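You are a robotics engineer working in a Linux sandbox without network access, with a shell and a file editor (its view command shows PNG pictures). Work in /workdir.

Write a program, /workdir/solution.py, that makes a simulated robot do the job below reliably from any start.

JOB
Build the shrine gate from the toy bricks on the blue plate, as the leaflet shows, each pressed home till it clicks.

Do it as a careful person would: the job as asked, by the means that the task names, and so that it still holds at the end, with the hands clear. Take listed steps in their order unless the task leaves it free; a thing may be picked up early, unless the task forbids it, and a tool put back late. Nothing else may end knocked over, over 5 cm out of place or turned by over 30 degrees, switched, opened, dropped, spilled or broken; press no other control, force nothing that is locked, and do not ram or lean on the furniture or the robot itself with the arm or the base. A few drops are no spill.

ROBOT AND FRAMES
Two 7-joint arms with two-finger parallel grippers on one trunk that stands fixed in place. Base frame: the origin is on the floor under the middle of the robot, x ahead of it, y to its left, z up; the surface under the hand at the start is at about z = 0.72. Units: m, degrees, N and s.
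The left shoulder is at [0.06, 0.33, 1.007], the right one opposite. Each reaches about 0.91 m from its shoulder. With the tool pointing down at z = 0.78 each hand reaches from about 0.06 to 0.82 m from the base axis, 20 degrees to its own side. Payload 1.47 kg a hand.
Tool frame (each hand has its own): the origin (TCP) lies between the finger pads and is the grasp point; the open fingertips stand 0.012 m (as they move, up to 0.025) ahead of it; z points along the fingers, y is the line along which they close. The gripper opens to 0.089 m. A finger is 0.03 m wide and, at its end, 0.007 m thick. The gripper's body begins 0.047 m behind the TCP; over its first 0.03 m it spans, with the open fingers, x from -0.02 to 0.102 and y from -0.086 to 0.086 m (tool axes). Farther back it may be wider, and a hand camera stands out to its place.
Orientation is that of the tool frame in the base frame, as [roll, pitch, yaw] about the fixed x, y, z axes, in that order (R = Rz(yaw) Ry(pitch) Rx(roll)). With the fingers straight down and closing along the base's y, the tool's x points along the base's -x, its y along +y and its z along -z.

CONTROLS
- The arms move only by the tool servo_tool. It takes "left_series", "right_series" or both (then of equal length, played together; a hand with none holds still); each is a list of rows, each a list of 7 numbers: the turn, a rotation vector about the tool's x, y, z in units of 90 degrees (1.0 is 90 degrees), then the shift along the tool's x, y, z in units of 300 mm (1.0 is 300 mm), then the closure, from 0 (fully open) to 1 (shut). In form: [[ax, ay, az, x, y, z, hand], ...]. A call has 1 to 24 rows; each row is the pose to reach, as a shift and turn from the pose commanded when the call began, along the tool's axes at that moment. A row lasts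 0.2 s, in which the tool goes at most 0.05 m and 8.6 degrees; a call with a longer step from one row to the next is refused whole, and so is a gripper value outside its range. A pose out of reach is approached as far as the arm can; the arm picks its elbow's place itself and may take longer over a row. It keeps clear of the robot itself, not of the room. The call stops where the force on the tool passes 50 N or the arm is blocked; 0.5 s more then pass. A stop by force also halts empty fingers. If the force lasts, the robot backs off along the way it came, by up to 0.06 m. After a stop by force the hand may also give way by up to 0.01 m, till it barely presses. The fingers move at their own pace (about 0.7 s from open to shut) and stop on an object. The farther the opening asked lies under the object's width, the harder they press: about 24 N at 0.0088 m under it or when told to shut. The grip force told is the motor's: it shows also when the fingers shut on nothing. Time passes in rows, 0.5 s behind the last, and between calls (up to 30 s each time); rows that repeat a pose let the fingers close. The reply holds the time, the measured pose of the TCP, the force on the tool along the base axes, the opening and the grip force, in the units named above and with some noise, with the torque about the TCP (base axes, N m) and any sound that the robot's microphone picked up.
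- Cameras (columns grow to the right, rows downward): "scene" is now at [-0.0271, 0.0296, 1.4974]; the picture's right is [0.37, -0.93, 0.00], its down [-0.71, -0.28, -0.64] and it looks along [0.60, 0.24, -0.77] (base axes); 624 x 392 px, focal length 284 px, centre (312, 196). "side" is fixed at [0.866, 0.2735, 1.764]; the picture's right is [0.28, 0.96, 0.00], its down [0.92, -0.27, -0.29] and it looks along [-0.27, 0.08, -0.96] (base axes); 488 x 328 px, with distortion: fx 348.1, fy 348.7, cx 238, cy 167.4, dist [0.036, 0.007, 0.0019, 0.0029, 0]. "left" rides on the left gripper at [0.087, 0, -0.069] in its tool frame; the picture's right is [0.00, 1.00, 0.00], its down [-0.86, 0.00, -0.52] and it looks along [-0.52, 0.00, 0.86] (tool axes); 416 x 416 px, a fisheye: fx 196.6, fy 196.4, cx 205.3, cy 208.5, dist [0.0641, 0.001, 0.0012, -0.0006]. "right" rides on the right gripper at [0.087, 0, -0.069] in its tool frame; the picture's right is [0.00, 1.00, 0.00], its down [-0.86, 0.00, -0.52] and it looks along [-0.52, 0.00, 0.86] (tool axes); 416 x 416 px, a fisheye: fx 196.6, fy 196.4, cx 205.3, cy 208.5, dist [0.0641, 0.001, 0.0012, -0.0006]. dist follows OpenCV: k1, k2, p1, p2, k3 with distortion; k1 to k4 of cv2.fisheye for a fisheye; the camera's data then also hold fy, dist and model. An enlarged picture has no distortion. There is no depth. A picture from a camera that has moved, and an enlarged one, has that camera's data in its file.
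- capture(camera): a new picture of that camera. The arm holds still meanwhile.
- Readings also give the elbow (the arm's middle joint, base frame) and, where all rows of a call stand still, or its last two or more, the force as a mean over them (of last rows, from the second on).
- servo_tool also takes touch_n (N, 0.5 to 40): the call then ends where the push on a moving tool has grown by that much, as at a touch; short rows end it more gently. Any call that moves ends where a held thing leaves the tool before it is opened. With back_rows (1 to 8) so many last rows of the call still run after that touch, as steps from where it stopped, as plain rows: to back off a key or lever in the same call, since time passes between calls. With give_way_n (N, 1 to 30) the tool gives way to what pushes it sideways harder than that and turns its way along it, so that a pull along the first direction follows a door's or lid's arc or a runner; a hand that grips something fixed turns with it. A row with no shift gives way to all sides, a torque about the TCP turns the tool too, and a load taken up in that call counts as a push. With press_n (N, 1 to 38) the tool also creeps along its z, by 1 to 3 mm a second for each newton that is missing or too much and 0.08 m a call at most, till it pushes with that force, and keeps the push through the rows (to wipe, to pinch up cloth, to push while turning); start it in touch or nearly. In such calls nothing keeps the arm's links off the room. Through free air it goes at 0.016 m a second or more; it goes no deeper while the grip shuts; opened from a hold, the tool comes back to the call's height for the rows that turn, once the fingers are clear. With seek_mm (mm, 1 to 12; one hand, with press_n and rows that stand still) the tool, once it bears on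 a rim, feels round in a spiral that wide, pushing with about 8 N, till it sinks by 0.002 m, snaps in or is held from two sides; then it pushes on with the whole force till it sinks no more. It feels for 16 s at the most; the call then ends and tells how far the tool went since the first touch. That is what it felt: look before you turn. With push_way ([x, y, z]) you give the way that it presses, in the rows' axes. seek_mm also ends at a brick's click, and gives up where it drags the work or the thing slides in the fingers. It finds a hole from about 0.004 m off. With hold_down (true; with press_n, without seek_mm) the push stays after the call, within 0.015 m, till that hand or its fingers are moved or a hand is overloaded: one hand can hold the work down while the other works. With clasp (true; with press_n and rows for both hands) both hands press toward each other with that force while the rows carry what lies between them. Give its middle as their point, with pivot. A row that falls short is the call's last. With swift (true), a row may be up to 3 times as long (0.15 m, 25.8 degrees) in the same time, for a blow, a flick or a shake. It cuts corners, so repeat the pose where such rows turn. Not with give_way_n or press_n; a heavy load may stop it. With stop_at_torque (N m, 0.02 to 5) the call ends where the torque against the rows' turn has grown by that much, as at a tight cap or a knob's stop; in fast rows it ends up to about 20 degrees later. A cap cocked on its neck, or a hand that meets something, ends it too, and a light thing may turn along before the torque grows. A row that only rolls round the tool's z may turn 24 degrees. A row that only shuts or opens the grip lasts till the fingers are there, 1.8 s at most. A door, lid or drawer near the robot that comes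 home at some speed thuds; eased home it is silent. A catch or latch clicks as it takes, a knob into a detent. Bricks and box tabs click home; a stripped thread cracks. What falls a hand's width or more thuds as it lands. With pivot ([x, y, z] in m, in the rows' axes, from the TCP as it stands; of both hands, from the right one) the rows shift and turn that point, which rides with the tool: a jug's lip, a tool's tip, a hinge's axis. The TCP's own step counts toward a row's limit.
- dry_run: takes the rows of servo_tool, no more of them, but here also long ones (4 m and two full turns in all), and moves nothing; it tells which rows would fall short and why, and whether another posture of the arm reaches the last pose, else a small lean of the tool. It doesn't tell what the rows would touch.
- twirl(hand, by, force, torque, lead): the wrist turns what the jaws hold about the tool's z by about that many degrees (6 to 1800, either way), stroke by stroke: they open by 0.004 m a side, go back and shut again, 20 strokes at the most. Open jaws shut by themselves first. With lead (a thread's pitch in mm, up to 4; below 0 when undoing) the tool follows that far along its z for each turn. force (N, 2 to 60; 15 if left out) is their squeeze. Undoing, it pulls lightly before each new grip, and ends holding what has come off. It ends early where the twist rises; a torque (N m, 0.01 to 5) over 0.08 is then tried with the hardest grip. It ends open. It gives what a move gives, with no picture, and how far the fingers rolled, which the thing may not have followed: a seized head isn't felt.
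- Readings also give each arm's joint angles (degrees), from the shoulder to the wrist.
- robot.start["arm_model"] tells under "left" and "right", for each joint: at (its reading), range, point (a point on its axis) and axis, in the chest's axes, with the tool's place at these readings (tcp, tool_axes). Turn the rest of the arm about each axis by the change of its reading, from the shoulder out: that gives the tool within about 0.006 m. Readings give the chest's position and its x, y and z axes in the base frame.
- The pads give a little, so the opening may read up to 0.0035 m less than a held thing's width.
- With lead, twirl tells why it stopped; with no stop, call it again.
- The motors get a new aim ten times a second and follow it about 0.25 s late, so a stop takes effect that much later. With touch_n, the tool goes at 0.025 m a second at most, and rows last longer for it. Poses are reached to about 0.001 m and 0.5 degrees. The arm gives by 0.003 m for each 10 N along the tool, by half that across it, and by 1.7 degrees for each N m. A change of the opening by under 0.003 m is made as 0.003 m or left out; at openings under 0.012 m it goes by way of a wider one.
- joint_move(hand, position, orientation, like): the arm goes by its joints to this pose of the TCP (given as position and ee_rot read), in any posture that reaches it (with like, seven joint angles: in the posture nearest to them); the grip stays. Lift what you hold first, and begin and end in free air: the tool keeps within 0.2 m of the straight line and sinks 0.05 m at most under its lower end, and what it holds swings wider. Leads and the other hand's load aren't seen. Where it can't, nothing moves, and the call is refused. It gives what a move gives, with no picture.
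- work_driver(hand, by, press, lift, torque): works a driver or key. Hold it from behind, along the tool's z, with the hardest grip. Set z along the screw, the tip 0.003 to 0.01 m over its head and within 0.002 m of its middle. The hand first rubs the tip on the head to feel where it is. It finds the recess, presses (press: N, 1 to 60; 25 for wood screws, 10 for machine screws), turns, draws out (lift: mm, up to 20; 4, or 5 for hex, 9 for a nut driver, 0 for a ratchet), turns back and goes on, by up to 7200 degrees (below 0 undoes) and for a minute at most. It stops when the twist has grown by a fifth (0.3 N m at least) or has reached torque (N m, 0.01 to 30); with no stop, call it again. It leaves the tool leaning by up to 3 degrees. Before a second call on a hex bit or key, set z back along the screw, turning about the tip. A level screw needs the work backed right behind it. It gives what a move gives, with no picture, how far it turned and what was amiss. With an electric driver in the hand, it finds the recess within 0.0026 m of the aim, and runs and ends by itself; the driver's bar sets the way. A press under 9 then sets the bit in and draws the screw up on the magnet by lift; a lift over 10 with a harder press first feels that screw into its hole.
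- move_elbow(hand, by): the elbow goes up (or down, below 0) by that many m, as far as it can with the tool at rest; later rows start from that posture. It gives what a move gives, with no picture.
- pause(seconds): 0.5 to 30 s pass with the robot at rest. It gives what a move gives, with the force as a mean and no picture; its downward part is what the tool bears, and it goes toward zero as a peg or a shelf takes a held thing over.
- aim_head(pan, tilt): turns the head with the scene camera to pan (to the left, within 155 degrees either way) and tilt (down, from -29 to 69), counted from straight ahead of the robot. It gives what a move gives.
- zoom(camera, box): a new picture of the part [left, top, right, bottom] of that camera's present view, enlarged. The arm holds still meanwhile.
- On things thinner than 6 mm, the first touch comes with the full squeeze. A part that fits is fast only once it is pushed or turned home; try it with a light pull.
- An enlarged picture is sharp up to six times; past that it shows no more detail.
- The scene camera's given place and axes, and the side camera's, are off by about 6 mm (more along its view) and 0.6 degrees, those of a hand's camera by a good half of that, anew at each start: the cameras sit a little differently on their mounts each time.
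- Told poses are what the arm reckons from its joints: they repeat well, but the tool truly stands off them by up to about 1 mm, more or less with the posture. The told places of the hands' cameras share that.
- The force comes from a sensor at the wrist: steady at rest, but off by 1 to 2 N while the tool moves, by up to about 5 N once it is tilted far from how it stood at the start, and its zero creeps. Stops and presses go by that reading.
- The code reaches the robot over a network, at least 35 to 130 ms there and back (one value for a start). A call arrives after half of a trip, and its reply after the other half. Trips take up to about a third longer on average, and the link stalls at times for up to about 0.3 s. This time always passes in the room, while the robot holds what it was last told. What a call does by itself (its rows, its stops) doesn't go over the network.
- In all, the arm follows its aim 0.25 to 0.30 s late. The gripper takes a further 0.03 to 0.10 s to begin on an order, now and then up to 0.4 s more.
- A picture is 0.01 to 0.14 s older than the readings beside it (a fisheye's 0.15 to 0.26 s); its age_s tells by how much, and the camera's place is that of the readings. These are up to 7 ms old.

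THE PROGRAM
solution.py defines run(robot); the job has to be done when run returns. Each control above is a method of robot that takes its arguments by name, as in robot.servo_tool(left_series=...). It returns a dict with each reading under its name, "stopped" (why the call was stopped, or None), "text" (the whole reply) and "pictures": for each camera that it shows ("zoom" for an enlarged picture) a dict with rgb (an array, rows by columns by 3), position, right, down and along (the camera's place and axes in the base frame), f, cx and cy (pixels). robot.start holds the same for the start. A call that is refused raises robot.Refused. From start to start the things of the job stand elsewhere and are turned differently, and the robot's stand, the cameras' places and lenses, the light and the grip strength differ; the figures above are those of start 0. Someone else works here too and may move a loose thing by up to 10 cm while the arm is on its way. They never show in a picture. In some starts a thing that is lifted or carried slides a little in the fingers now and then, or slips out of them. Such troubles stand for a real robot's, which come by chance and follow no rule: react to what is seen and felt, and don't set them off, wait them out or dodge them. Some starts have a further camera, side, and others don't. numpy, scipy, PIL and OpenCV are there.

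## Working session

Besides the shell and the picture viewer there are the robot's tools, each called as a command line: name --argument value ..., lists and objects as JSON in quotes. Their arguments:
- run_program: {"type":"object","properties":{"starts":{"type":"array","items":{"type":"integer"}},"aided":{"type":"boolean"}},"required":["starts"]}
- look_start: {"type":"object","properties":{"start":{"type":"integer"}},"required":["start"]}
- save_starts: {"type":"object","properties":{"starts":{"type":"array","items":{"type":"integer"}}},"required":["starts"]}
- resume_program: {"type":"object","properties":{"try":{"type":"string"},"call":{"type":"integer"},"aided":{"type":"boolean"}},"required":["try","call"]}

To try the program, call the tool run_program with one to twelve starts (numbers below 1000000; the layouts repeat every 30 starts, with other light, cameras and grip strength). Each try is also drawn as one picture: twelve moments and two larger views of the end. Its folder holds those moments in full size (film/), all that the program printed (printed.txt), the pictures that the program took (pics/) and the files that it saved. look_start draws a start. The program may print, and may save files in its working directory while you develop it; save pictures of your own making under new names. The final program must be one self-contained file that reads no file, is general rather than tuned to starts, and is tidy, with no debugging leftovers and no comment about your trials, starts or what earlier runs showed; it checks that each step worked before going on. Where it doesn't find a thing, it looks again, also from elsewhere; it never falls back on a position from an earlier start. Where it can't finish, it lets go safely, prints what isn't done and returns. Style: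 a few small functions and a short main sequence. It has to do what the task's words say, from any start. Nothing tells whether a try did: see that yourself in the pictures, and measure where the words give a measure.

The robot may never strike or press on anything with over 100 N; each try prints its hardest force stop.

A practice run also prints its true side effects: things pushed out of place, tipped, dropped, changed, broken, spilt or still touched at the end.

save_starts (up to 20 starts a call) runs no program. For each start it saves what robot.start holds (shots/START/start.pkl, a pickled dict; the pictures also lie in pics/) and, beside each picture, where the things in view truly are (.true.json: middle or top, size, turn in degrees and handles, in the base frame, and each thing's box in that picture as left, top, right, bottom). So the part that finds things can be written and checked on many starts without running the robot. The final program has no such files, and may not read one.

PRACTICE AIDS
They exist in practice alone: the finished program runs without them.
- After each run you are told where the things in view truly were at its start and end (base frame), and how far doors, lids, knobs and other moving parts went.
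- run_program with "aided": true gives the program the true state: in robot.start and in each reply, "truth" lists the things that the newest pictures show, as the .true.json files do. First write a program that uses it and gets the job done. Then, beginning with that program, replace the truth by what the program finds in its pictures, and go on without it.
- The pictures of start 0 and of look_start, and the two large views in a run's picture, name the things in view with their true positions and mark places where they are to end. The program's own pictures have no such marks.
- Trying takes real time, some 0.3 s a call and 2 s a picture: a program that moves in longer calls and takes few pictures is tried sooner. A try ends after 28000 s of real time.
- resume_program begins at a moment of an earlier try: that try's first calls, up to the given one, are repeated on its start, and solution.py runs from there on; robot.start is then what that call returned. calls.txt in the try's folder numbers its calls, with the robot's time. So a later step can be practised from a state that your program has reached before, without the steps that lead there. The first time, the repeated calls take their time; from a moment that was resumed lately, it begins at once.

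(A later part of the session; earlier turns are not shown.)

run_program --starts '[1,4,2,3,5,6]' --aided true

```text
start 1: the program crashed; ended at 85 s after 37 calls; force stops 0; side effects: gate is still touched; picture: runs/019_start1/film.png
truly, at the start (base frame, m): blue base plate middle [0.691, 0.347, 0.725], turned 75.0 degrees; grey two-by-two brick middle [0.629, 0.567, 0.732], turned -98.0 degrees; grey two-by-two brick middle [0.715, 0.034, 0.732], turned -55.0 degrees; red two-by-two brick middle [0.557, 0.438, 0.732], turned -65.0 degrees; red two-by-two brick middle [0.645, 0.689, 0.732], turned -111.0 degrees; red two-by-two brick middle [0.576, 0.291, 0.732], turned -67.0 degrees; red two-by-two brick middle [0.498, 0.208, 0.732], turned -91.0 degrees; red two-by-eight building plate middle [0.481, 0.092, 0.725], turned -81.0 degrees; yellow two-by-two brick middle [0.533, 0.525, 0.732], turned -93.0 degrees; red two-by-two brick middle [0.784, 0.461, 0.732], turned -89.0 degrees; red two-by-two brick middle [0.714, 0.494, 0.732], turned 80.0 degrees; red two-by-eight brick middle [0.701, 0.146, 0.732], turned 97.0 degrees; black two-by-four brick middle [0.63, 0.189, 0.732], turned -74.0 degrees; black two-by-three sloped brick middle [0.591, 0.087, 0.732], turned -94.0 degrees; black two-by-three sloped brick middle [0.739, 0.566, 0.732], turned 73.0 degrees; leaflet middle [0.35, 0.468, 0.853], turned 106.0 degrees
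truly, at the end (base frame, m): blue base plate middle [0.692, 0.347, 0.725], turned 75.0 degrees; grey two-by-two brick middle [0.7, 0.378, 0.741], turned 165.0 degrees; grey two-by-two brick middle [0.715, 0.034, 0.732], turned -55.0 degrees; red two-by-two brick middle [0.557, 0.438, 0.732], turned -65.0 degrees; red two-by-two brick middle [0.645, 0.689, 0.732], turned -111.0 degrees; red two-by-two brick middle [0.576, 0.291, 0.732], turned -67.0 degrees; red two-by-two brick middle [0.498, 0.208, 0.732], turned -91.0 degrees; red two-by-eight building plate middle [0.481, 0.092, 0.725], turned -81.0 degrees; yellow two-by-two brick middle [0.533, 0.525, 0.732], turned -93.0 degrees; red two-by-two brick middle [0.784, 0.461, 0.732], turned -89.0 degrees; red two-by-two brick middle [0.714, 0.494, 0.732], turned 80.0 degrees; red two-by-eight brick middle [0.701, 0.146, 0.732], turned 97.0 degrees; black two-by-four brick middle [0.63, 0.189, 0.732], turned -74.0 degrees; black two-by-three sloped brick middle [0.591, 0.087, 0.732], turned -94.0 degrees; black two-by-three sloped brick middle [0.739, 0.566, 0.732], turned 73.0 degrees; leaflet middle [0.35, 0.468, 0.853], turned 106.0 degrees
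Traceback (most recent call last):
  File "solution.py", line 1324, in run
    try: _run(_P)
         ~~~~^^^^
  File "solution.py", line 1211, in run
    persist(functools.partial(builder.build_in, step), builder.recover, 7)
    ~~~~~~~^^^^^^^^^^^^^^^^^^^^^^^^^^^^^^^^^^^^^^^^^^^^^^^^^^^^^^^^^^^^^^^
  File "solution.py", line 1199, in persist
    return action()
  File "solution.py", line 1287, in g
    try: r = f(s, *a, **k)
             ~^^^^^^^^^^^^
  File "solution.py", line 1167, in build_in
    self.set_on(step)
    ~~~~~~~~~~~^^^^^^
  File "solution.py", line 1138, in set_on
    if self.press_on(step, nudge, jam=0.0038):
       ~~~~~~~~~~~~~^^^^^^^^^^^^^^^^^^^^^^^^^
  File "solution.py", line 1287, in g
    try: r = f(s, *a, **k)
             ~^^^^^^^^^^^^
  File "solution.py", line 1119, in press_on
    if arm.press(tool[2, 3], 31, jam):
       ~~~~~~~~~^^^^^^^^^^^^^^^^^^^^^
  File "solution.py", line 501, in press
    self.push(start, force)
    ~~~~~~~~~^^^^^^^^^^^^^^
  File "solution.py", line 492, in push
    self.send([from_polar(polar + force * np.array([-0.0008 * inward, 0, -0.0008, 0, 0, tilt]), self.shoulder)] * 2, True)
    ~~~~~~~~~^^^^^^^^^^^^^^^^^^^^^^^^^^^^^^^^^^^^^^^^^^^^^^^^^^^^^^^^^^^^^^^^^^^^^^^^^^^^^^^^^^^^^^^^^^^^^^^^^^^^^^^^^^^^^
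TypeError: _dsend() takes 2 positional arguments but 3 were given

start 4: the program crashed; ended at 90 s after 37 calls; force stops 0; side effects: gate is still touched; picture: runs/019_start4/film.png
truly, at the start (base frame, m): blue base plate middle [0.698, 0.368, 0.725], turned 101.0 degrees; grey two-by-two brick middle [0.601, 0.579, 0.732], turned -108.0 degrees; grey two-by-two brick middle [0.547, 0.134, 0.732], turned -71.0 degrees; red two-by-two brick middle [0.541, 0.429, 0.732], turned -92.0 degrees; red two-by-two brick middle [0.58, 0.659, 0.732], turned -69.0 degrees; red two-by-two brick middle [0.551, 0.333, 0.732], turned -85.0 degrees; red two-by-two brick middle [0.682, 0.233, 0.732], turned -72.0 degrees; red two-by-eight building plate middle [0.455, 0.141, 0.725], turned -93.0 degrees; yellow two-by-two brick middle [0.565, 0.494, 0.732], turned -108.0 degrees; red two-by-two brick middle [0.7, 0.494, 0.732], turned -77.0 degrees; red two-by-two brick middle [0.672, 0.557, 0.732], turned 106.0 degrees; red two-by-eight brick middle [0.71, 0.101, 0.732], turned 76.0 degrees; black two-by-four brick middle [0.61, 0.404, 0.732], turned -74.0 degrees; black two-by-three sloped brick middle [0.607, 0.189, 0.732], turned -70.0 degrees; black two-by-three sloped brick middle [0.799, 0.466, 0.732], turned 55.0 degrees; leaflet middle [0.411, 0.485, 0.853], turned 91.0 degrees
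truly, at the end (base frame, m): blue base plate middle [0.698, 0.368, 0.725], turned 101.0 degrees; grey two-by-two brick middle [0.692, 0.399, 0.741], turned -169.0 degrees; grey two-by-two brick middle [0.547, 0.134, 0.732], turned -71.0 degrees; red two-by-two brick middle [0.541, 0.429, 0.732], turned -92.0 degrees; red two-by-two brick middle [0.58, 0.659, 0.732], turned -69.0 degrees; red two-by-two brick middle [0.551, 0.333, 0.732], turned -85.0 degrees; red two-by-two brick middle [0.682, 0.233, 0.732], turned -72.0 degrees; red two-by-eight building plate middle [0.455, 0.141, 0.725], turned -93.0 degrees; yellow two-by-two brick middle [0.565, 0.494, 0.732], turned -108.0 degrees; red two-by-two brick middle [0.7, 0.494, 0.732], turned -77.0 degrees; red two-by-two brick middle [0.672, 0.557, 0.732], turned 106.0 degrees; red two-by-eight brick middle [0.71, 0.101, 0.732], turned 76.0 degrees; black two-by-four brick middle [0.61, 0.404, 0.732], turned -74.0 degrees; black two-by-three sloped brick middle [0.607, 0.189, 0.732], turned -70.0 degrees; black two-by-three sloped brick middle [0.799, 0.466, 0.732], turned 55.0 degrees; leaflet middle [0.411, 0.485, 0.853], turned 91.0 degrees
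Traceback (most recent call last):
  File "solution.py", line 1324, in run
    try: _run(_P)
         ~~~~^^^^
  File "solution.py", line 1211, in run
    persist(functools.partial(builder.build_in, step), builder.recover, 7)
    ~~~~~~~^^^^^^^^^^^^^^^^^^^^^^^^^^^^^^^^^^^^^^^^^^^^^^^^^^^^^^^^^^^^^^^
  File "solution.py", line 1199, in persist
    return action()
  File "solution.py", line 1287, in g
    try: r = f(s, *a, **k)
             ~^^^^^^^^^^^^
  File "solution.py", line 1167, in build_in
    self.set_on(step)
    ~~~~~~~~~~~^^^^^^
  File "solution.py", line 1138, in set_on
    if self.press_on(step, nudge, jam=0.0038):
       ~~~~~~~~~~~~~^^^^^^^^^^^^^^^^^^^^^^^^^
  File "solution.py", line 1287, in g
    try: r = f(s, *a, **k)
             ~^^^^^^^^^^^^
  File "solution.py", line 1119, in press_on
    if arm.press(tool[2, 3], 31, jam):
       ~~~~~~~~~^^^^^^^^^^^^^^^^^^^^^
  File "solution.py", line 501, in press
    self.push(start, force)
    ~~~~~~~~~^^^^^^^^^^^^^^
  File "solution.py", line 492, in push
    self.send([from_polar(polar + force * np.array([-0.0008 * inward, 0, -0.0008, 0, 0, tilt]), self.shoulder)] * 2, True)
    ~~~~~~~~~^^^^^^^^^^^^^^^^^^^^^^^^^^^^^^^^^^^^^^^^^^^^^^^^^^^^^^^^^^^^^^^^^^^^^^^^^^^^^^^^^^^^^^^^^^^^^^^^^^^^^^^^^^^^^
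TypeError: _dsend() takes 2 positional arguments but 3 were given

start 2: the program crashed; ended at 121 s after 51 calls; force stops 0; side effects: gate is still touched; picture: runs/019_start2/film.png
truly, at the start (base frame, m): blue base plate middle [0.673, 0.311, 0.725], turned 65.0 degrees; grey two-by-two brick middle [0.61, 0.583, 0.732], turned -115.0 degrees; grey two-by-two brick middle [0.487, 0.035, 0.732], turned -97.0 degrees; red two-by-two brick middle [0.616, 0.452, 0.732], turned -67.0 degrees; red two-by-two brick middle [0.676, 0.619, 0.732], turned -74.0 degrees; red two-by-two brick middle [0.571, 0.393, 0.732], turned -116.0 degrees; red two-by-two brick middle [0.545, 0.155, 0.732], turned -112.0 degrees; red two-by-eight building plate middle [0.423, 0.177, 0.725], turned -50.0 degrees; yellow two-by-two brick middle [0.552, 0.469, 0.732], turned -114.0 degrees; red two-by-two brick middle [0.743, 0.439, 0.732], turned -99.0 degrees; red two-by-two brick middle [0.67, 0.478, 0.732], turned 95.0 degrees; red two-by-eight brick middle [0.803, 0.072, 0.732], turned 77.0 degrees; black two-by-four brick middle [0.548, 0.264, 0.732], turned -115.0 degrees; black two-by-three sloped brick middle [0.617, 0.101, 0.732], turned -52.0 degrees; black two-by-three sloped brick middle [0.759, 0.525, 0.732], turned 118.0 degrees; leaflet middle [0.346, 0.572, 0.853], turned 76.0 degrees
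truly, at the end (base frame, m): blue base plate middle [0.672, 0.311, 0.725], turned 65.0 degrees; grey two-by-two brick middle [0.618, 0.647, 0.732], turned -102.0 degrees; grey two-by-two brick middle [0.686, 0.34, 0.741], turned -25.0 degrees; red two-by-two brick middle [0.616, 0.452, 0.732], turned -67.0 degrees; red two-by-two brick middle [0.676, 0.619, 0.732], turned -74.0 degrees; red two-by-two brick middle [0.571, 0.393, 0.732], turned -116.0 degrees; red two-by-two brick middle [0.545, 0.155, 0.732], turned -112.0 degrees; red two-by-eight building plate middle [0.423, 0.177, 0.725], turned -50.0 degrees; yellow two-by-two brick middle [0.552, 0.469, 0.732], turned -114.0 degrees; red two-by-two brick middle [0.743, 0.439, 0.732], turned -99.0 degrees; red two-by-two brick middle [0.67, 0.478, 0.732], turned 95.0 degrees; red two-by-eight brick middle [0.803, 0.072, 0.732], turned 77.0 degrees; black two-by-four brick middle [0.548, 0.264, 0.732], turned -115.0 degrees; black two-by-three sloped brick middle [0.617, 0.101, 0.732], turned -52.0 degrees; black two-by-three sloped brick middle [0.759, 0.525, 0.732], turned 118.0 degrees; leaflet middle [0.346, 0.572, 0.853], turned 76.0 degrees
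Setback: the grey 2x2 brick is not where it was seen.
  recover at 25 step 0
Traceback (most recent call last):
  File "solution.py", line 1324, in run
    try: _run(_P)
         ~~~~^^^^
  File "solution.py", line 1211, in run
    persist(functools.partial(builder.build_in, step), builder.recover, 7)
    ~~~~~~~^^^^^^^^^^^^^^^^^^^^^^^^^^^^^^^^^^^^^^^^^^^^^^^^^^^^^^^^^^^^^^^
  File "solution.py", line 1199, in persist
    return action()
  File "solution.py", line 1287, in g
    try: r = f(s, *a, **k)
             ~^^^^^^^^^^^^
  File "solution.py", line 1167, in build_in
    self.set_on(step)
    ~~~~~~~~~~~^^^^^^
  File "solution.py", line 1138, in set_on
    if self.press_on(step, nudge, jam=0.0038):
       ~~~~~~~~~~~~~^^^^^^^^^^^^^^^^^^^^^^^^^
  File "solution.py", line 1287, in g
    try: r = f(s, *a, **k)
             ~^^^^^^^^^^^^
  File "solution.py", line 1119, in press_on
    if arm.press(tool[2, 3], 31, jam):
       ~~~~~~~~~^^^^^^^^^^^^^^^^^^^^^
  File "solution.py", line 501, in press
    self.push(start, force)
    ~~~~~~~~~^^^^^^^^^^^^^^
  File "solution.py", line 492, in push
    self.send([from_polar(polar + force * np.array([-0.0008 * inward, 0, -0.0008, 0, 0, tilt]), self.shoulder)] * 2, True)
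    ~~~~~~~~~^^^^^^^^^^^^^^^^^^^^^^^^^^^^^^^^^^^^^^^^^^^^^^^^^^^^^^^^^^^^^^^^^^^^^^^^^^^^^^^^^^^^^^^^^^^^^^^^^^^^^^^^^^^^^
TypeError: _dsend() takes 2 positional arguments but 3 were given

start 3: the program crashed; ended at 92 s after 38 calls; force stops 0; side effects: gate is still touched; picture: runs/019_start3/film.png
truly, at the start (base frame, m): blue base plate middle [0.67, 0.342, 0.725], turned 68.0 degrees; grey two-by-two brick middle [0.711, 0.61, 0.732], turned -94.0 degrees; grey two-by-two brick middle [0.604, 0.012, 0.732], turned -65.0 degrees; red two-by-two brick middle [0.551, 0.436, 0.732], turned -91.0 degrees; red two-by-two brick middle [0.602, 0.558, 0.732], turned -102.0 degrees; red two-by-two brick middle [0.577, 0.315, 0.732], turned -97.0 degrees; red two-by-two brick middle [0.636, 0.139, 0.732], turned -76.0 degrees; red two-by-eight building plate middle [0.541, 0.086, 0.725], turned -85.0 degrees; yellow two-by-two brick middle [0.549, 0.528, 0.732], turned -94.0 degrees; red two-by-two brick middle [0.777, 0.465, 0.732], turned -81.0 degrees; red two-by-two brick middle [0.66, 0.557, 0.732], turned 93.0 degrees; red two-by-eight brick middle [0.762, 0.099, 0.732], turned 128.0 degrees; black two-by-four brick middle [0.488, 0.316, 0.732], turned -86.0 degrees; black two-by-three sloped brick middle [0.486, 0.23, 0.732], turned -99.0 degrees; black two-by-three sloped brick middle [0.755, 0.552, 0.732], turned 82.0 degrees; leaflet middle [0.372, 0.59, 0.853], turned 100.0 degrees
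truly, at the end (base frame, m): blue base plate middle [0.67, 0.342, 0.725], turned 68.0 degrees; grey two-by-two brick middle [0.711, 0.61, 0.732], turned -94.0 degrees; grey two-by-two brick middle [0.682, 0.372, 0.741], turned -112.0 degrees; red two-by-two brick middle [0.551, 0.436, 0.732], turned -91.0 degrees; red two-by-two brick middle [0.602, 0.558, 0.732], turned -102.0 degrees; red two-by-two brick middle [0.577, 0.315, 0.732], turned -97.0 degrees; red two-by-two brick middle [0.636, 0.139, 0.732], turned -76.0 degrees; red two-by-eight building plate middle [0.541, 0.086, 0.725], turned -85.0 degrees; yellow two-by-two brick middle [0.549, 0.528, 0.732], turned -94.0 degrees; red two-by-two brick middle [0.777, 0.465, 0.732], turned -81.0 degrees; red two-by-two brick middle [0.66, 0.557, 0.732], turned 93.0 degrees; red two-by-eight brick middle [0.762, 0.099, 0.732], turned 128.0 degrees; black two-by-four brick middle [0.488, 0.316, 0.732], turned -86.0 degrees; black two-by-three sloped brick middle [0.486, 0.23, 0.732], turned -99.0 degrees; black two-by-three sloped brick middle [0.755, 0.552, 0.732], turned 82.0 degrees; leaflet middle [0.372, 0.59, 0.853], turned 100.0 degrees
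Traceback (most recent call last):
  File "solution.py", line 1324, in run
    try: _run(_P)
         ~~~~^^^^
  File "solution.py", line 1211, in run
    persist(functools.partial(builder.build_in, step), builder.recover, 7)
    ~~~~~~~^^^^^^^^^^^^^^^^^^^^^^^^^^^^^^^^^^^^^^^^^^^^^^^^^^^^^^^^^^^^^^^
  File "solution.py", line 1199, in persist
    return action()
  File "solution.py", line 1287, in g
    try: r = f(s, *a, **k)
             ~^^^^^^^^^^^^
  File "solution.py", line 1167, in build_in
    self.set_on(step)
    ~~~~~~~~~~~^^^^^^
  File "solution.py", line 1138, in set_on
    if self.press_on(step, nudge, jam=0.0038):
       ~~~~~~~~~~~~~^^^^^^^^^^^^^^^^^^^^^^^^^
  File "solution.py", line 1287, in g
    try: r = f(s, *a, **k)
             ~^^^^^^^^^^^^
  File "solution.py", line 1119, in press_on
    if arm.press(tool[2, 3], 31, jam):
       ~~~~~~~~~^^^^^^^^^^^^^^^^^^^^^
  File "solution.py", line 501, in press
    self.push(start, force)
    ~~~~~~~~~^^^^^^^^^^^^^^
  File "solution.py", line 492, in push
    self.send([from_polar(polar + force * np.array([-0.0008 * inward, 0, -0.0008, 0, 0, tilt]), self.shoulder)] * 2, True)
    ~~~~~~~~~^^^^^^^^^^^^^^^^^^^^^^^^^^^^^^^^^^^^^^^^^^^^^^^^^^^^^^^^^^^^^^^^^^^^^^^^^^^^^^^^^^^^^^^^^^^^^^^^^^^^^^^^^^^^^
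TypeError: _dsend() takes 2 positional arguments but 3 were given

start 5: the program crashed; ended at 143 s after 63 calls; force stops 0; side effects: gate is still touched; picture: runs/019_start5/film.png
truly, at the start (base frame, m): blue base plate middle [0.648, 0.341, 0.725], turned 82.0 degrees; grey two-by-two brick middle [0.736, 0.489, 0.732], turned -118.0 degrees; grey two-by-two brick middle [0.606, 0.082, 0.732], turned -64.0 degrees; red two-by-two brick middle [0.493, 0.339, 0.732], turned -68.0 degrees; red two-by-two brick middle [0.562, 0.652, 0.732], turned -72.0 degrees; red two-by-two brick middle [0.567, 0.335, 0.732], turned -124.0 degrees; red two-by-two brick middle [0.581, 0.181, 0.732], turned -77.0 degrees; red two-by-eight building plate middle [0.477, 0.06, 0.725], turned -98.0 degrees; yellow two-by-two brick middle [0.485, 0.397, 0.732], turned -98.0 degrees; red two-by-two brick middle [0.797, 0.46, 0.732], turned -118.0 degrees; red two-by-two brick middle [0.55, 0.508, 0.732], turned 97.0 degrees; red two-by-eight brick middle [0.748, 0.103, 0.732], turned 114.0 degrees; black two-by-four brick middle [0.509, 0.267, 0.732], turned -97.0 degrees; black two-by-three sloped brick middle [0.655, 0.166, 0.732], turned -55.0 degrees; black two-by-three sloped brick middle [0.708, 0.566, 0.732], turned 98.0 degrees; leaflet middle [0.303, 0.437, 0.853], turned 94.0 degrees
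truly, at the end (base frame, m): blue base plate middle [0.648, 0.341, 0.725], turned 82.0 degrees; grey two-by-two brick middle [0.652, 0.374, 0.742], turned -98.0 degrees; grey two-by-two brick middle [0.606, 0.082, 0.732], turned -64.0 degrees; red two-by-two brick middle [0.493, 0.339, 0.732], turned -68.0 degrees; red two-by-two brick middle [0.562, 0.652, 0.732], turned -72.0 degrees; red two-by-two brick middle [0.567, 0.335, 0.732], turned -124.0 degrees; red two-by-two brick middle [0.581, 0.181, 0.732], turned -77.0 degrees; red two-by-eight building plate middle [0.477, 0.06, 0.725], turned -98.0 degrees; yellow two-by-two brick middle [0.485, 0.397, 0.732], turned -98.0 degrees; red two-by-two brick middle [0.797, 0.46, 0.732], turned -118.0 degrees; red two-by-two brick middle [0.55, 0.508, 0.732], turned 97.0 degrees; red two-by-eight brick middle [0.748, 0.103, 0.732], turned 114.0 degrees; black two-by-four brick middle [0.509, 0.267, 0.732], turned -97.0 degrees; black two-by-three sloped brick middle [0.655, 0.166, 0.732], turned -55.0 degrees; black two-by-three sloped brick middle [0.708, 0.566, 0.732], turned 98.0 degrees; leaflet middle [0.303, 0.437, 0.853], turned 94.0 degrees
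Setback: the base plate is not where it was seen.
  recover at 31 step 0
Traceback (most recent call last):
  File "solution.py", line 1324, in run
    try: _run(_P)
         ~~~~^^^^
  File "solution.py", line 1211, in run
    persist(functools.partial(builder.build_in, step), builder.recover, 7)
    ~~~~~~~^^^^^^^^^^^^^^^^^^^^^^^^^^^^^^^^^^^^^^^^^^^^^^^^^^^^^^^^^^^^^^^
  File "solution.py", line 1199, in persist
    return action()
  File "solution.py", line 1287, in g
    try: r = f(s, *a, **k)
             ~^^^^^^^^^^^^
  File "solution.py", line 1167, in build_in
    self.set_on(step)
    ~~~~~~~~~~~^^^^^^
  File "solution.py", line 1138, in set_on
    if self.press_on(step, nudge, jam=0.0038):
       ~~~~~~~~~~~~~^^^^^^^^^^^^^^^^^^^^^^^^^
  File "solution.py", line 1287, in g
    try: r = f(s, *a, **k)
             ~^^^^^^^^^^^^
  File "solution.py", line 1119, in press_on
    if arm.press(tool[2, 3], 31, jam):
       ~~~~~~~~~^^^^^^^^^^^^^^^^^^^^^
  File "solution.py", line 501, in press
    self.push(start, force)
    ~~~~~~~~~^^^^^^^^^^^^^^
  File "solution.py", line 492, in push
    self.send([from_polar(polar + force * np.array([-0.0008 * inward, 0, -0.0008, 0, 0, tilt]), self.shoulder)] * 2, True)
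    ~~~~~~~~~^^^^^^^^^^^^^^^^^^^^^^^^^^^^^^^^^^^^^^^^^^^^^^^^^^^^^^^^^^^^^^^^^^^^^^^^^^^^^^^^^^^^^^^^^^^^^^^^^^^^^^^^^^^^^
TypeError: _dsend() takes 2 positional arguments but 3 were given

start 6: the program crashed; ended at 90 s after 37 calls; force stops 0; side effects: gate is still touched; picture: runs/019_start6/film.png
truly, at the start (base frame, m): blue base plate middle [0.685, 0.372, 0.725], turned 103.0 degrees; grey two-by-two brick middle [0.538, 0.542, 0.732], turned -86.0 degrees; grey two-by-two brick middle [0.578, 0.003, 0.732], turned -87.0 degrees; red two-by-two brick middle [0.581, 0.304, 0.732], turned -103.0 degrees; red two-by-two brick middle [0.736, 0.674, 0.732], turned -110.0 degrees; red two-by-two brick middle [0.546, 0.391, 0.732], turned -73.0 degrees; red two-by-two brick middle [0.502, 0.201, 0.732], turned -114.0 degrees; red two-by-eight building plate middle [0.513, 0.082, 0.725], turned -93.0 degrees; yellow two-by-two brick middle [0.556, 0.462, 0.732], turned -80.0 degrees; red two-by-two brick middle [0.779, 0.45, 0.732], turned -67.0 degrees; red two-by-two brick middle [0.664, 0.528, 0.732], turned 106.0 degrees; red two-by-eight brick middle [0.695, 0.029, 0.732], turned 66.0 degrees; black two-by-four brick middle [0.624, 0.188, 0.732], turned -60.0 degrees; black two-by-three sloped brick middle [0.693, 0.137, 0.732], turned -80.0 degrees; black two-by-three sloped brick middle [0.737, 0.518, 0.732], turned 93.0 degrees; leaflet middle [0.317, 0.588, 0.853], turned 92.0 degrees
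truly, at the end (base frame, m): blue base plate middle [0.685, 0.372, 0.725], turned 104.0 degrees; grey two-by-two brick middle [0.678, 0.403, 0.741], turned -166.0 degrees; grey two-by-two brick middle [0.578, 0.003, 0.732], turned -87.0 degrees; red two-by-two brick middle [0.581, 0.304, 0.732], turned -103.0 degrees; red two-by-two brick middle [0.736, 0.674, 0.732], turned -110.0 degrees; red two-by-two brick middle [0.546, 0.391, 0.732], turned -73.0 degrees; red two-by-two brick middle [0.502, 0.201, 0.732], turned -114.0 degrees; red two-by-eight building plate middle [0.513, 0.082, 0.725], turned -93.0 degrees; yellow two-by-two brick middle [0.556, 0.462, 0.732], turned -80.0 degrees; red two-by-two brick middle [0.779, 0.45, 0.732], turned -67.0 degrees; red two-by-two brick middle [0.664, 0.528, 0.732], turned 106.0 degrees; red two-by-eight brick middle [0.695, 0.029, 0.732], turned 66.0 degrees; black two-by-four brick middle [0.624, 0.188, 0.732], turned -60.0 degrees; black two-by-three sloped brick middle [0.693, 0.137, 0.732], turned -80.0 degrees; black two-by-three sloped brick middle [0.737, 0.518, 0.732], turned 93.0 degrees; leaflet middle [0.317, 0.588, 0.853], turned 92.0 degrees
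Traceback (most recent call last):
  File "solution.py", line 1324, in run
    try: _run(_P)
         ~~~~^^^^
  File "solution.py", line 1211, in run
    persist(functools.partial(builder.build_in, step), builder.recover, 7)
    ~~~~~~~^^^^^^^^^^^^^^^^^^^^^^^^^^^^^^^^^^^^^^^^^^^^^^^^^^^^^^^^^^^^^^^
  File "solution.py", line 1199, in persist
    return action()
  File "solution.py", line 1287, in g
    try: r = f(s, *a, **k)
             ~^^^^^^^^^^^^
  File "solution.py", line 1167, in build_in
    self.set_on(step)
    ~~~~~~~~~~~^^^^^^
  File "solution.py", line 1138, in set_on
    if self.press_on(step, nudge, jam=0.0038):
       ~~~~~~~~~~~~~^^^^^^^^^^^^^^^^^^^^^^^^^
  File "solution.py", line 1287, in g
    try: r = f(s, *a, **k)
             ~^^^^^^^^^^^^
  File "solution.py", line 1119, in press_on
    if arm.press(tool[2, 3], 31, jam):
       ~~~~~~~~~^^^^^^^^^^^^^^^^^^^^^
  File "solution.py", line 501, in press
    self.push(start, force)
    ~~~~~~~~~^^^^^^^^^^^^^^
  File "solution.py", line 492, in push
    self.send([from_polar(polar + force * np.array([-0.0008 * inward, 0, -0.0008, 0, 0, tilt]), self.shoulder)] * 2, True)
    ~~~~~~~~~^^^^^^^^^^^^^^^^^^^^^^^^^^^^^^^^^^^^^^^^^^^^^^^^^^^^^^^^^^^^^^^^^^^^^^^^^^^^^^^^^^^^^^^^^^^^^^^^^^^^^^^^^^^^^
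TypeError: _dsend() takes 2 positional arguments but 3 were given
```

```bash
cd /workdir && cat dev/mk.sh && wc -l src/*.py && cat src/c_arm.py && cat dev/debug.py
```

```text
#!/bin/bash
cd /workdir
cat src/a_models.py src/b_vision.py src/c_arm.py src/d_scene.py src/e_plan.py src/f_build.py > solution.py
for f in "$@"; do cat dev/$f.py >> solution.py; done
python3 -c "import ast;ast.parse(open('solution.py').read())" && wc -l solution.py
  199 src/a_models.py
  199 src/b_vision.py
  152 src/c_arm.py
  227 src/d_scene.py
  169 src/e_plan.py
  270 src/f_build.py
 1216 total

# ---------------------------------------------------------------- arm and hand camera

def azimuth(point, shoulder=SHOULDER):
    return np.arctan2(point[1] - shoulder[1], point[0] - shoulder[0])


def to_polar(tool, shoulder=SHOULDER):
    """Radius, azimuth, height, swivel of the camera away from outward, and the lean along two axes."""
    bearing = azimuth(tool[:3, 3], shoulder)
    axis = np.cross((0, 0, -1), tool[:3, 2])
    lean = axis * np.arccos(np.clip(-tool[2, 2], -1, 1)) / max(norm(axis), 1e-9)
    swivel = wrap(yaw_of(pose(turn=-lean) @ tool) - bearing)
    return np.r_[norm((tool[:3, 3] - shoulder)[:2]), bearing, tool[2, 3], swivel, apply(level(0, 0, 0, -bearing), lean)[:2]]


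def from_polar(polar, shoulder=SHOULDER):
    radius, bearing, height, swivel, roll, pitch = polar
    return level(*shoulder[:2], 0, bearing) @ pose((radius, 0, height), (roll, pitch, 0)) @ level(0, 0, 0, swivel) @ DOWN


def reachable(tool):
    """Whether the left arm gets there with a bent elbow and away from the limit of its last joint."""
    wrist = tool[:3, 3] - 0.247 * tool[:3, 2] - SHOULDER
    across = wrist - tool[:3, 2] * (wrist @ tool[:3, 2])
    return norm(wrist - 0.076 * across / norm(across)) < 0.622 and abs(to_polar(tool)[3]) < 140 * DEG


class Arm:
    """Smooth moves, guarded approaches and presses of one arm."""

    def __init__(self, robot, side):
        self.robot, self.side, self.closure, self.clicks = robot, side, 0.0, 0
        self.shoulder = SHOULDER * (1, 1 if side == "left" else -1, 1)
        self.note(robot.start)
        self.aim = self.tcp

    def note(self, reply):
        position, angles, self.width, self.force = (
            reply[f"{self.side}_{name}"] for name in ("position", "ee_rot", "gripper_width", "force"))
        self.tcp = pose(position, Rotation.from_euler("xyz", angles, degrees=True).as_rotvec())
        self.stopped = reply["stopped"]
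        self.clicks += str(reply.get("heard")).count("click") - str(reply.get("heard")).count("pop")

    def send(self, poses, loaded=False, **options):
        steps = inv(self.aim) @ np.array(poses)
        rows = [[*turn_of(step) / (np.pi / 2), *step[:3, 3] / 0.3, self.closure] for step in steps]
        try:
            self.note(self.robot.servo_tool(**{f"{self.side}_series": np.array(rows).tolist()}, **options))
        except self.robot.Refused as refusal:
            raise Setback(f"a move was refused ({refusal})") from refusal
        told, way = poses[-1], steps[-1, :3, 3]
        if self.stopped:
            share = (inv(self.aim) @ self.tcp)[:3, 3] @ way / max(way @ way, 1e-9)
            told = self.aim @ pose(share * way, share * turn_of(steps[-1]))
        gap = vector_of(inv(told) @ self.tcp)
        if loaded and not self.stopped:
            self.aim = told
        else:
            self.aim = told @ pose(0.3 * gap[:3], 0.3 * gap[3:]) if norm(gap[:3]) < 0.0015 else self.tcp

    def path(self, target, shares):
        start, end = to_polar(self.aim, self.shoulder), to_polar(target, self.shoulder)
        return [from_polar(start + (end - start) * share, self.shoulder) for share in shares]

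    def extent(self, target, stride):
        """In how many rows of that stride the way can be made."""
        way = np.array(self.path(target, np.linspace(0, 1, 9)))
        steps = inv(way[:-1]) @ way[1:]
        return 8 * max(max(norm(step[:3, 3]) / stride, norm(turn_of(step)) / (8 * DEG)) for step in steps)

    def move(self, target, settle=0):
        """Ease to a pose through free air."""
        while self.extent(target, 0.04) > 13:
            self.move(self.path(target, [0.5])[0])
        count = int(1.5 * self.extent(target, 0.04)) + 2
        shares = np.minimum(np.arange(1, count + settle + 1) / count, 1)
        self.send(self.path(target, shares ** 2 * (3 - 2 * shares)))
        if self.stopped or norm(self.tcp[:3, 3] - target[:3, 3]) > 0.01:
            raise Setback(f"the {self.side} arm did not get where it should")

    def approach(self, target, touch, stride=0.002, settle=0):
        """Go slowly to a pose; tell whether something was touched on the way."""
        count = min(20, int(self.extent(target, stride)) + 1)
        self.send(self.path(target, np.minimum(np.arange(1, count + settle + 1) / count, 1)), touch_n=touch)
        return bool(self.stopped)

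    def push(self, start, force):
        """Bear down with about that force. The loaded arm yields upward and outward and tilts, so aim the other way."""
        polar = to_polar(start, self.shoulder)
        radius, polar[2] = polar[0], self.tcp[2, 3]
        inward = 0.35 - (polar[2] - 0.8) - 0.6 * (radius - 0.63)
        tilt = (0.045 + 0.165 * (polar[2] - 0.8)) * DEG
        self.send([from_polar(polar + force * np.array([-0.0008 * inward, 0, -0.0008, 0, 0, tilt]), self.shoulder)] * 2, True)

    def press(self, home, most, jam=np.inf):
        """Push harder and harder till it clicks or the tool is past the height of home.

        Give up early, and tell False, where the tool sticks higher than jam over its home.
        """
        start, clicks, zero, heights = self.aim, self.clicks, self.force[2], []
        for force in np.arange(5.3, most + 5, 5.3):
            self.push(start, force)
            heights.append(self.tcp[2, 3] - home)
            stuck = force > 15 and heights[-1] > max(jam, heights[0] - 0.0006)
            if stuck or self.clicks > clicks or self.stopped or heights[-1] < -0.0015 or self.force[2] - zero > most - 2:
                break
        self.push(start, 0)
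        return self.clicks > clicks or not stuck

    def grip(self, opening):
        self.closure = float(np.clip(1 - opening / FULL_OPENING, 0, 1))
        self.send([self.aim])


class Eye:
    """The left hand's camera."""

    def __init__(self, robot, arm):
        self.robot, self.arm, self.lens = robot, arm, robot.start["pictures"]["left"]
        self.on_tool, self.mount = inv(arm.tcp) @ camera_pose(self.lens), np.eye(4)

    def view(self, picture):
        return View(picture, self.mount, (GRIPPER_BODY + fingers(self.arm.width)).at(self.arm.tcp).solids)

    def wide(self):
        return self.view(self.robot.capture(camera="left")["pictures"]["left"])

    def zoom(self, middle, half):
        size = np.array(self.lens["rgb"].shape[1::-1])
        half = np.clip(half, 0.08 * size[0], 0.28 * size[0])
        middle = np.clip(middle, half + 0.05 * size, 0.95 * size - half)
        box = [int(value) for value in (*middle - half, *middle + half)]
        return self.view(self.robot.zoom(camera="left", box=box)["pictures"]["zoom"])

    def look_at(self, points, margin=12):
        pixels = through_lens(self.lens, apply(inv(self.arm.tcp @ self.on_tool @ self.mount), points))
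        return self.zoom((pixels.min(0) + pixels.max(0)) / 2, np.ptp(pixels, axis=0).max() / 2 + margin)

    def calibrate(self, sightings, base):
        """Find how the camera sits on its mount from (view, pose) fits of the base plate; give the misfit in pixels."""
        corners = grid((-0.08, 0.08), (-0.032, 0.032), [PLATE])

        def misses(state):
            mount, plate = pose(state[:3], state[3:6]), raised(base @ level(*state[6:8], 0, state[9]), state[8])
            seen = [through_lens(view.lens, apply(inv(view.told @ mount) @ plate, corners))
                    - view.project(apply(fit, corners)) for view, fit in sightings]
            return np.r_[np.ravel(seen), state / (*[0.004] * 3, *[0.5 * DEG] * 3, 0.02, 0.02, 0.0005, 0.1)]

        result = least_squares(misses, np.zeros(10), x_scale=0.001)
        self.mount = pose(result.x[:3], result.x[3:6])
        return np.sqrt(np.mean(result.fun[:-10] ** 2))


# ======== debugging layer (development only)
import pickle as _pk, time as _tm, os as _os
np.set_printoptions(precision=2, suppress=True, linewidth=200)
_U = np.array([1e3] * 3 + [1 / DEG] * 3)
class _Proxy:
    def __init__(s, robot):
        s._r = robot; s.start = robot.start; s.Refused = robot.Refused; s.log = []; s.states = []; s.n = 0; s.truth = robot.start.get('truth'); s.time = 0
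    def __getattr__(s, name):
        f = getattr(s._r, name)
        def call(**kw):
            r = f(**kw); s.n += 1; s.time = r.get('time', s.time)
            if r.get('pictures'): s.truth = r.get('truth')
            s.log.append((name, kw, r)); s.states.append(_state()); return r
        return call
_P = None; _B = None; _step = None
_KINDS = [BASE, *LOOSE_KINDS]
def _state():
    b = _B
    if b is None or not hasattr(b, 'eye'): return None
    pc = lambda p: p and (_KINDS.index(p.kind), p.pose.copy())
    return dict(base=b.scene.base, built=len(b.scene.built), loose=[pc(p) for p in b.scene.loose], room=b.scene.room, held=pc(b.held), mount=b.eye.mount, closure=b.arm.closure, opening=b.opening)
_init = Builder.__init__
def _dinit(s, robot):
    global _B
    _B = s; _init(s, robot)
Builder.__init__ = _dinit
def _resume(robot, folder, call, state_at=None):
    start, log, states = _pk.load(open(f'/workdir/{folder}/log.pkl', 'rb'))
    now = robot.start; robot.start = start; b = Builder(robot)
    b.arm.note(now if 'left_position' in now else [r for _, _, r in log[:call] if 'left_position' in r][-1]); b.arm.aim = b.arm.tcp
    st = states[(state_at or call) - 1]; pc = lambda p: p and Piece(_KINDS[p[0]], p[1])
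    b.scene.base, b.scene.built, b.scene.loose, b.scene.room = st['base'], LEAFLET[:st['built']], [pc(p) for p in st['loose']], st['room']
    b.held, b.eye.mount, b.arm.closure = pc(st['held']), st['mount'], st['closure']; b.opening = st['opening']
    robot.log, robot.states, robot.n = log[:call], states[:call], call
    return b
def _say(*a): print(f'[{_P.n} {_P.time:.0f}s]', *a)
def _draw(view, model, M, tag):
    im = cv2.resize(view.rgb.astype(np.uint8), None, fx=2, fy=2, interpolation=cv2.INTER_CUBIC)
    seen, px, n = view.edges(model.at(M))
    for u in px * 2 + .5: cv2.circle(im, tuple(u.round().astype(int)), 1, (0, 255, 0), -1)
    cv2.imwrite(f'ov_{_P.n:03d}_{tag}.jpg', im[..., ::-1])
_support = support
_last = []
def support(views, model, M):
    q = _support(views, model, M)
    _last.append(int(q * 100))
    return q
_polish = polish
def polish(views, model, fit, slack, anchor=None):
    n = len(_last); q, M = _polish(views, model, fit, slack, anchor); del _last[n:]
    _last.append(f'P{q * 100:.0f}'); _draw(views[-1], model, M, 'h' if anchor is not None else 'b'); return q, M
_bf = best_fit
def best_fit(*a):
    n = len(_last); r = _bf(*a); del _last[n:]; _last.append(int(r[0] * 100)); return r
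_send = Arm.send
def _dsend(s, poses, **o):
    _send(s, poses, **o); r = _P.log[-1][2]
    if o or s.stopped or r.get('heard') or len(poses) == 1:
        off = ''
        if getattr(_B, "held", None) and _step and _B.scene.base is not None:
            seat = _B.scene.base @ _step.seat; e = inv(seat) @ s.tcp @ _B.held.pose
            if norm(e[:3, 3]) < 0.03: off = f'off {e[:3, 3] * 1e3} tilt {e[:2, 2] / DEG} yaw {wrap(4 * yaw_of(e)) / 4 / DEG:.1f}'
        _say('   ', o.get('touch_n', 'L' * len(o)), 'z=%.4f' % s.tcp[2, 3], off, 'F', s.force, 'w', s.width, (s.stopped or '').split(':')[-1][:22], r.get('heard') or '')
Arm.send = _dsend
def _wrap(cls, name, post=None, pre=None):
    f = getattr(cls, name)
    def g(s, *a, **k):
        _last.clear(); c = pre(s, *a) if pre else None; t = _tm.process_time()
        try: r = f(s, *a, **k)
        except Setback as e:
            if post: _say(name, 'FAILED', e, _last)
            raise
        if post: _say(name, post(s, c, r, *a), _last, 'cpu %.1f' % (_tm.process_time() - t))
        return r
    setattr(cls, name, g)
_wrap(Eye, 'calibrate', lambda s, c, r, *a: f'rms {r:.2f} {vector_of(s.mount) * _U}')
_wrap(Scene, 'find_base', lambda s, c, r, *a: f'{s.base[:3, 3] * 1e3} {yaw_of(s.base) / DEG:.1f}')
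_PU = [1e3, 1 / DEG, 1e3, 1 / DEG, 1 / DEG, 1 / DEG]
def _pp(p): return f"{p.kind.name.replace(' ', '')}({p.pose[0, 3]:.3f},{p.pose[1, 3]:.3f}," + (f"{yaw_of(p.pose) / DEG:.0f})" if p.standing else f"z{p.pose[2, 3]:.3f},up{p.pose[2, :3]})")
_wrap(Scene, 'find_pieces', lambda s, c, r, *a: ' '.join(map(_pp, s.loose)))
_wrap(Scene, 'trace_of', lambda s, c, r, v, col: f'{col} {r}')
def _fallen(s, c, r, views, kinds, place):
    if r:
        print('fallen', _P.n, _pp(s.loose[-1]), max(_last))
        for k in (1, 3, 5): _draw(views[k], s.loose[-1].kind.model, s.loose[-1].pose, f'fallen{k}')
    m = max(_last); _last.clear(); return f'{r} {m}'
_wrap(Scene, 'add_fallen', _fallen)
_wrap(Builder, 'pick', lambda s, c, r, g: f'w {s.arm.width}',
      lambda s, g: _say('PICK', _pp(g.piece), 'polar', to_polar(g.tool) * _PU, 'open', g.opening))
_wrap(Builder, 'sight', lambda s, c, r, *a: f'held {vector_of(s.held.pose @ inv(c[0])) * _U} base {vector_of(inv(c[1]) @ s.scene.base) * _U}',
      lambda s, *a: (s.held.pose.copy(), s.scene.base.copy()))
_wrap(Builder, 'tamp', lambda s, c, r, *a: (print('tamp', len(s.scene.built), _P.n, r, 'clicks', c, s.arm.clicks), r)[1], lambda s, *a: s.arm.clicks)
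_wrap(Builder, 'press_on', lambda s, c, r, *a: r or print('miss', len(s.scene.built), _P.n))
def _pre_build(s, st):
    global _step
    _step = st; _say('==== STEP', LEAFLET.index(st), st.kind.name)
_wrap(Builder, 'build_in', None, _pre_build)
_wrap(Builder, 'put_down', lambda s, c, r, *a: f'{s.scene.loose[-1].pose[:2, 3] * 1e3} polar {to_polar(s.arm.tcp) * _PU}')
_wrap(Builder, 'recover', None, lambda s: print('  recover at', _P.n, 'step', len(s.scene.built)))
_run = run
def run(robot):
    global _P
    _P = _Proxy(robot)
    import sys as _sys
    _o = _sys.stdout; _sys.stdout = open('dbg.txt', 'w', buffering=1)
    try: _run(_P)
    finally:
        _pk.dump((_P.start, _P.log, _P.states), open('log.pkl', 'wb')); _say('end; cpu %.0f' % _tm.process_time())
        _sys.stdout = _o; print(''.join(l[:110].rstrip() + '\n' for l in open('dbg.txt') if not l.startswith('[')), end='')
```

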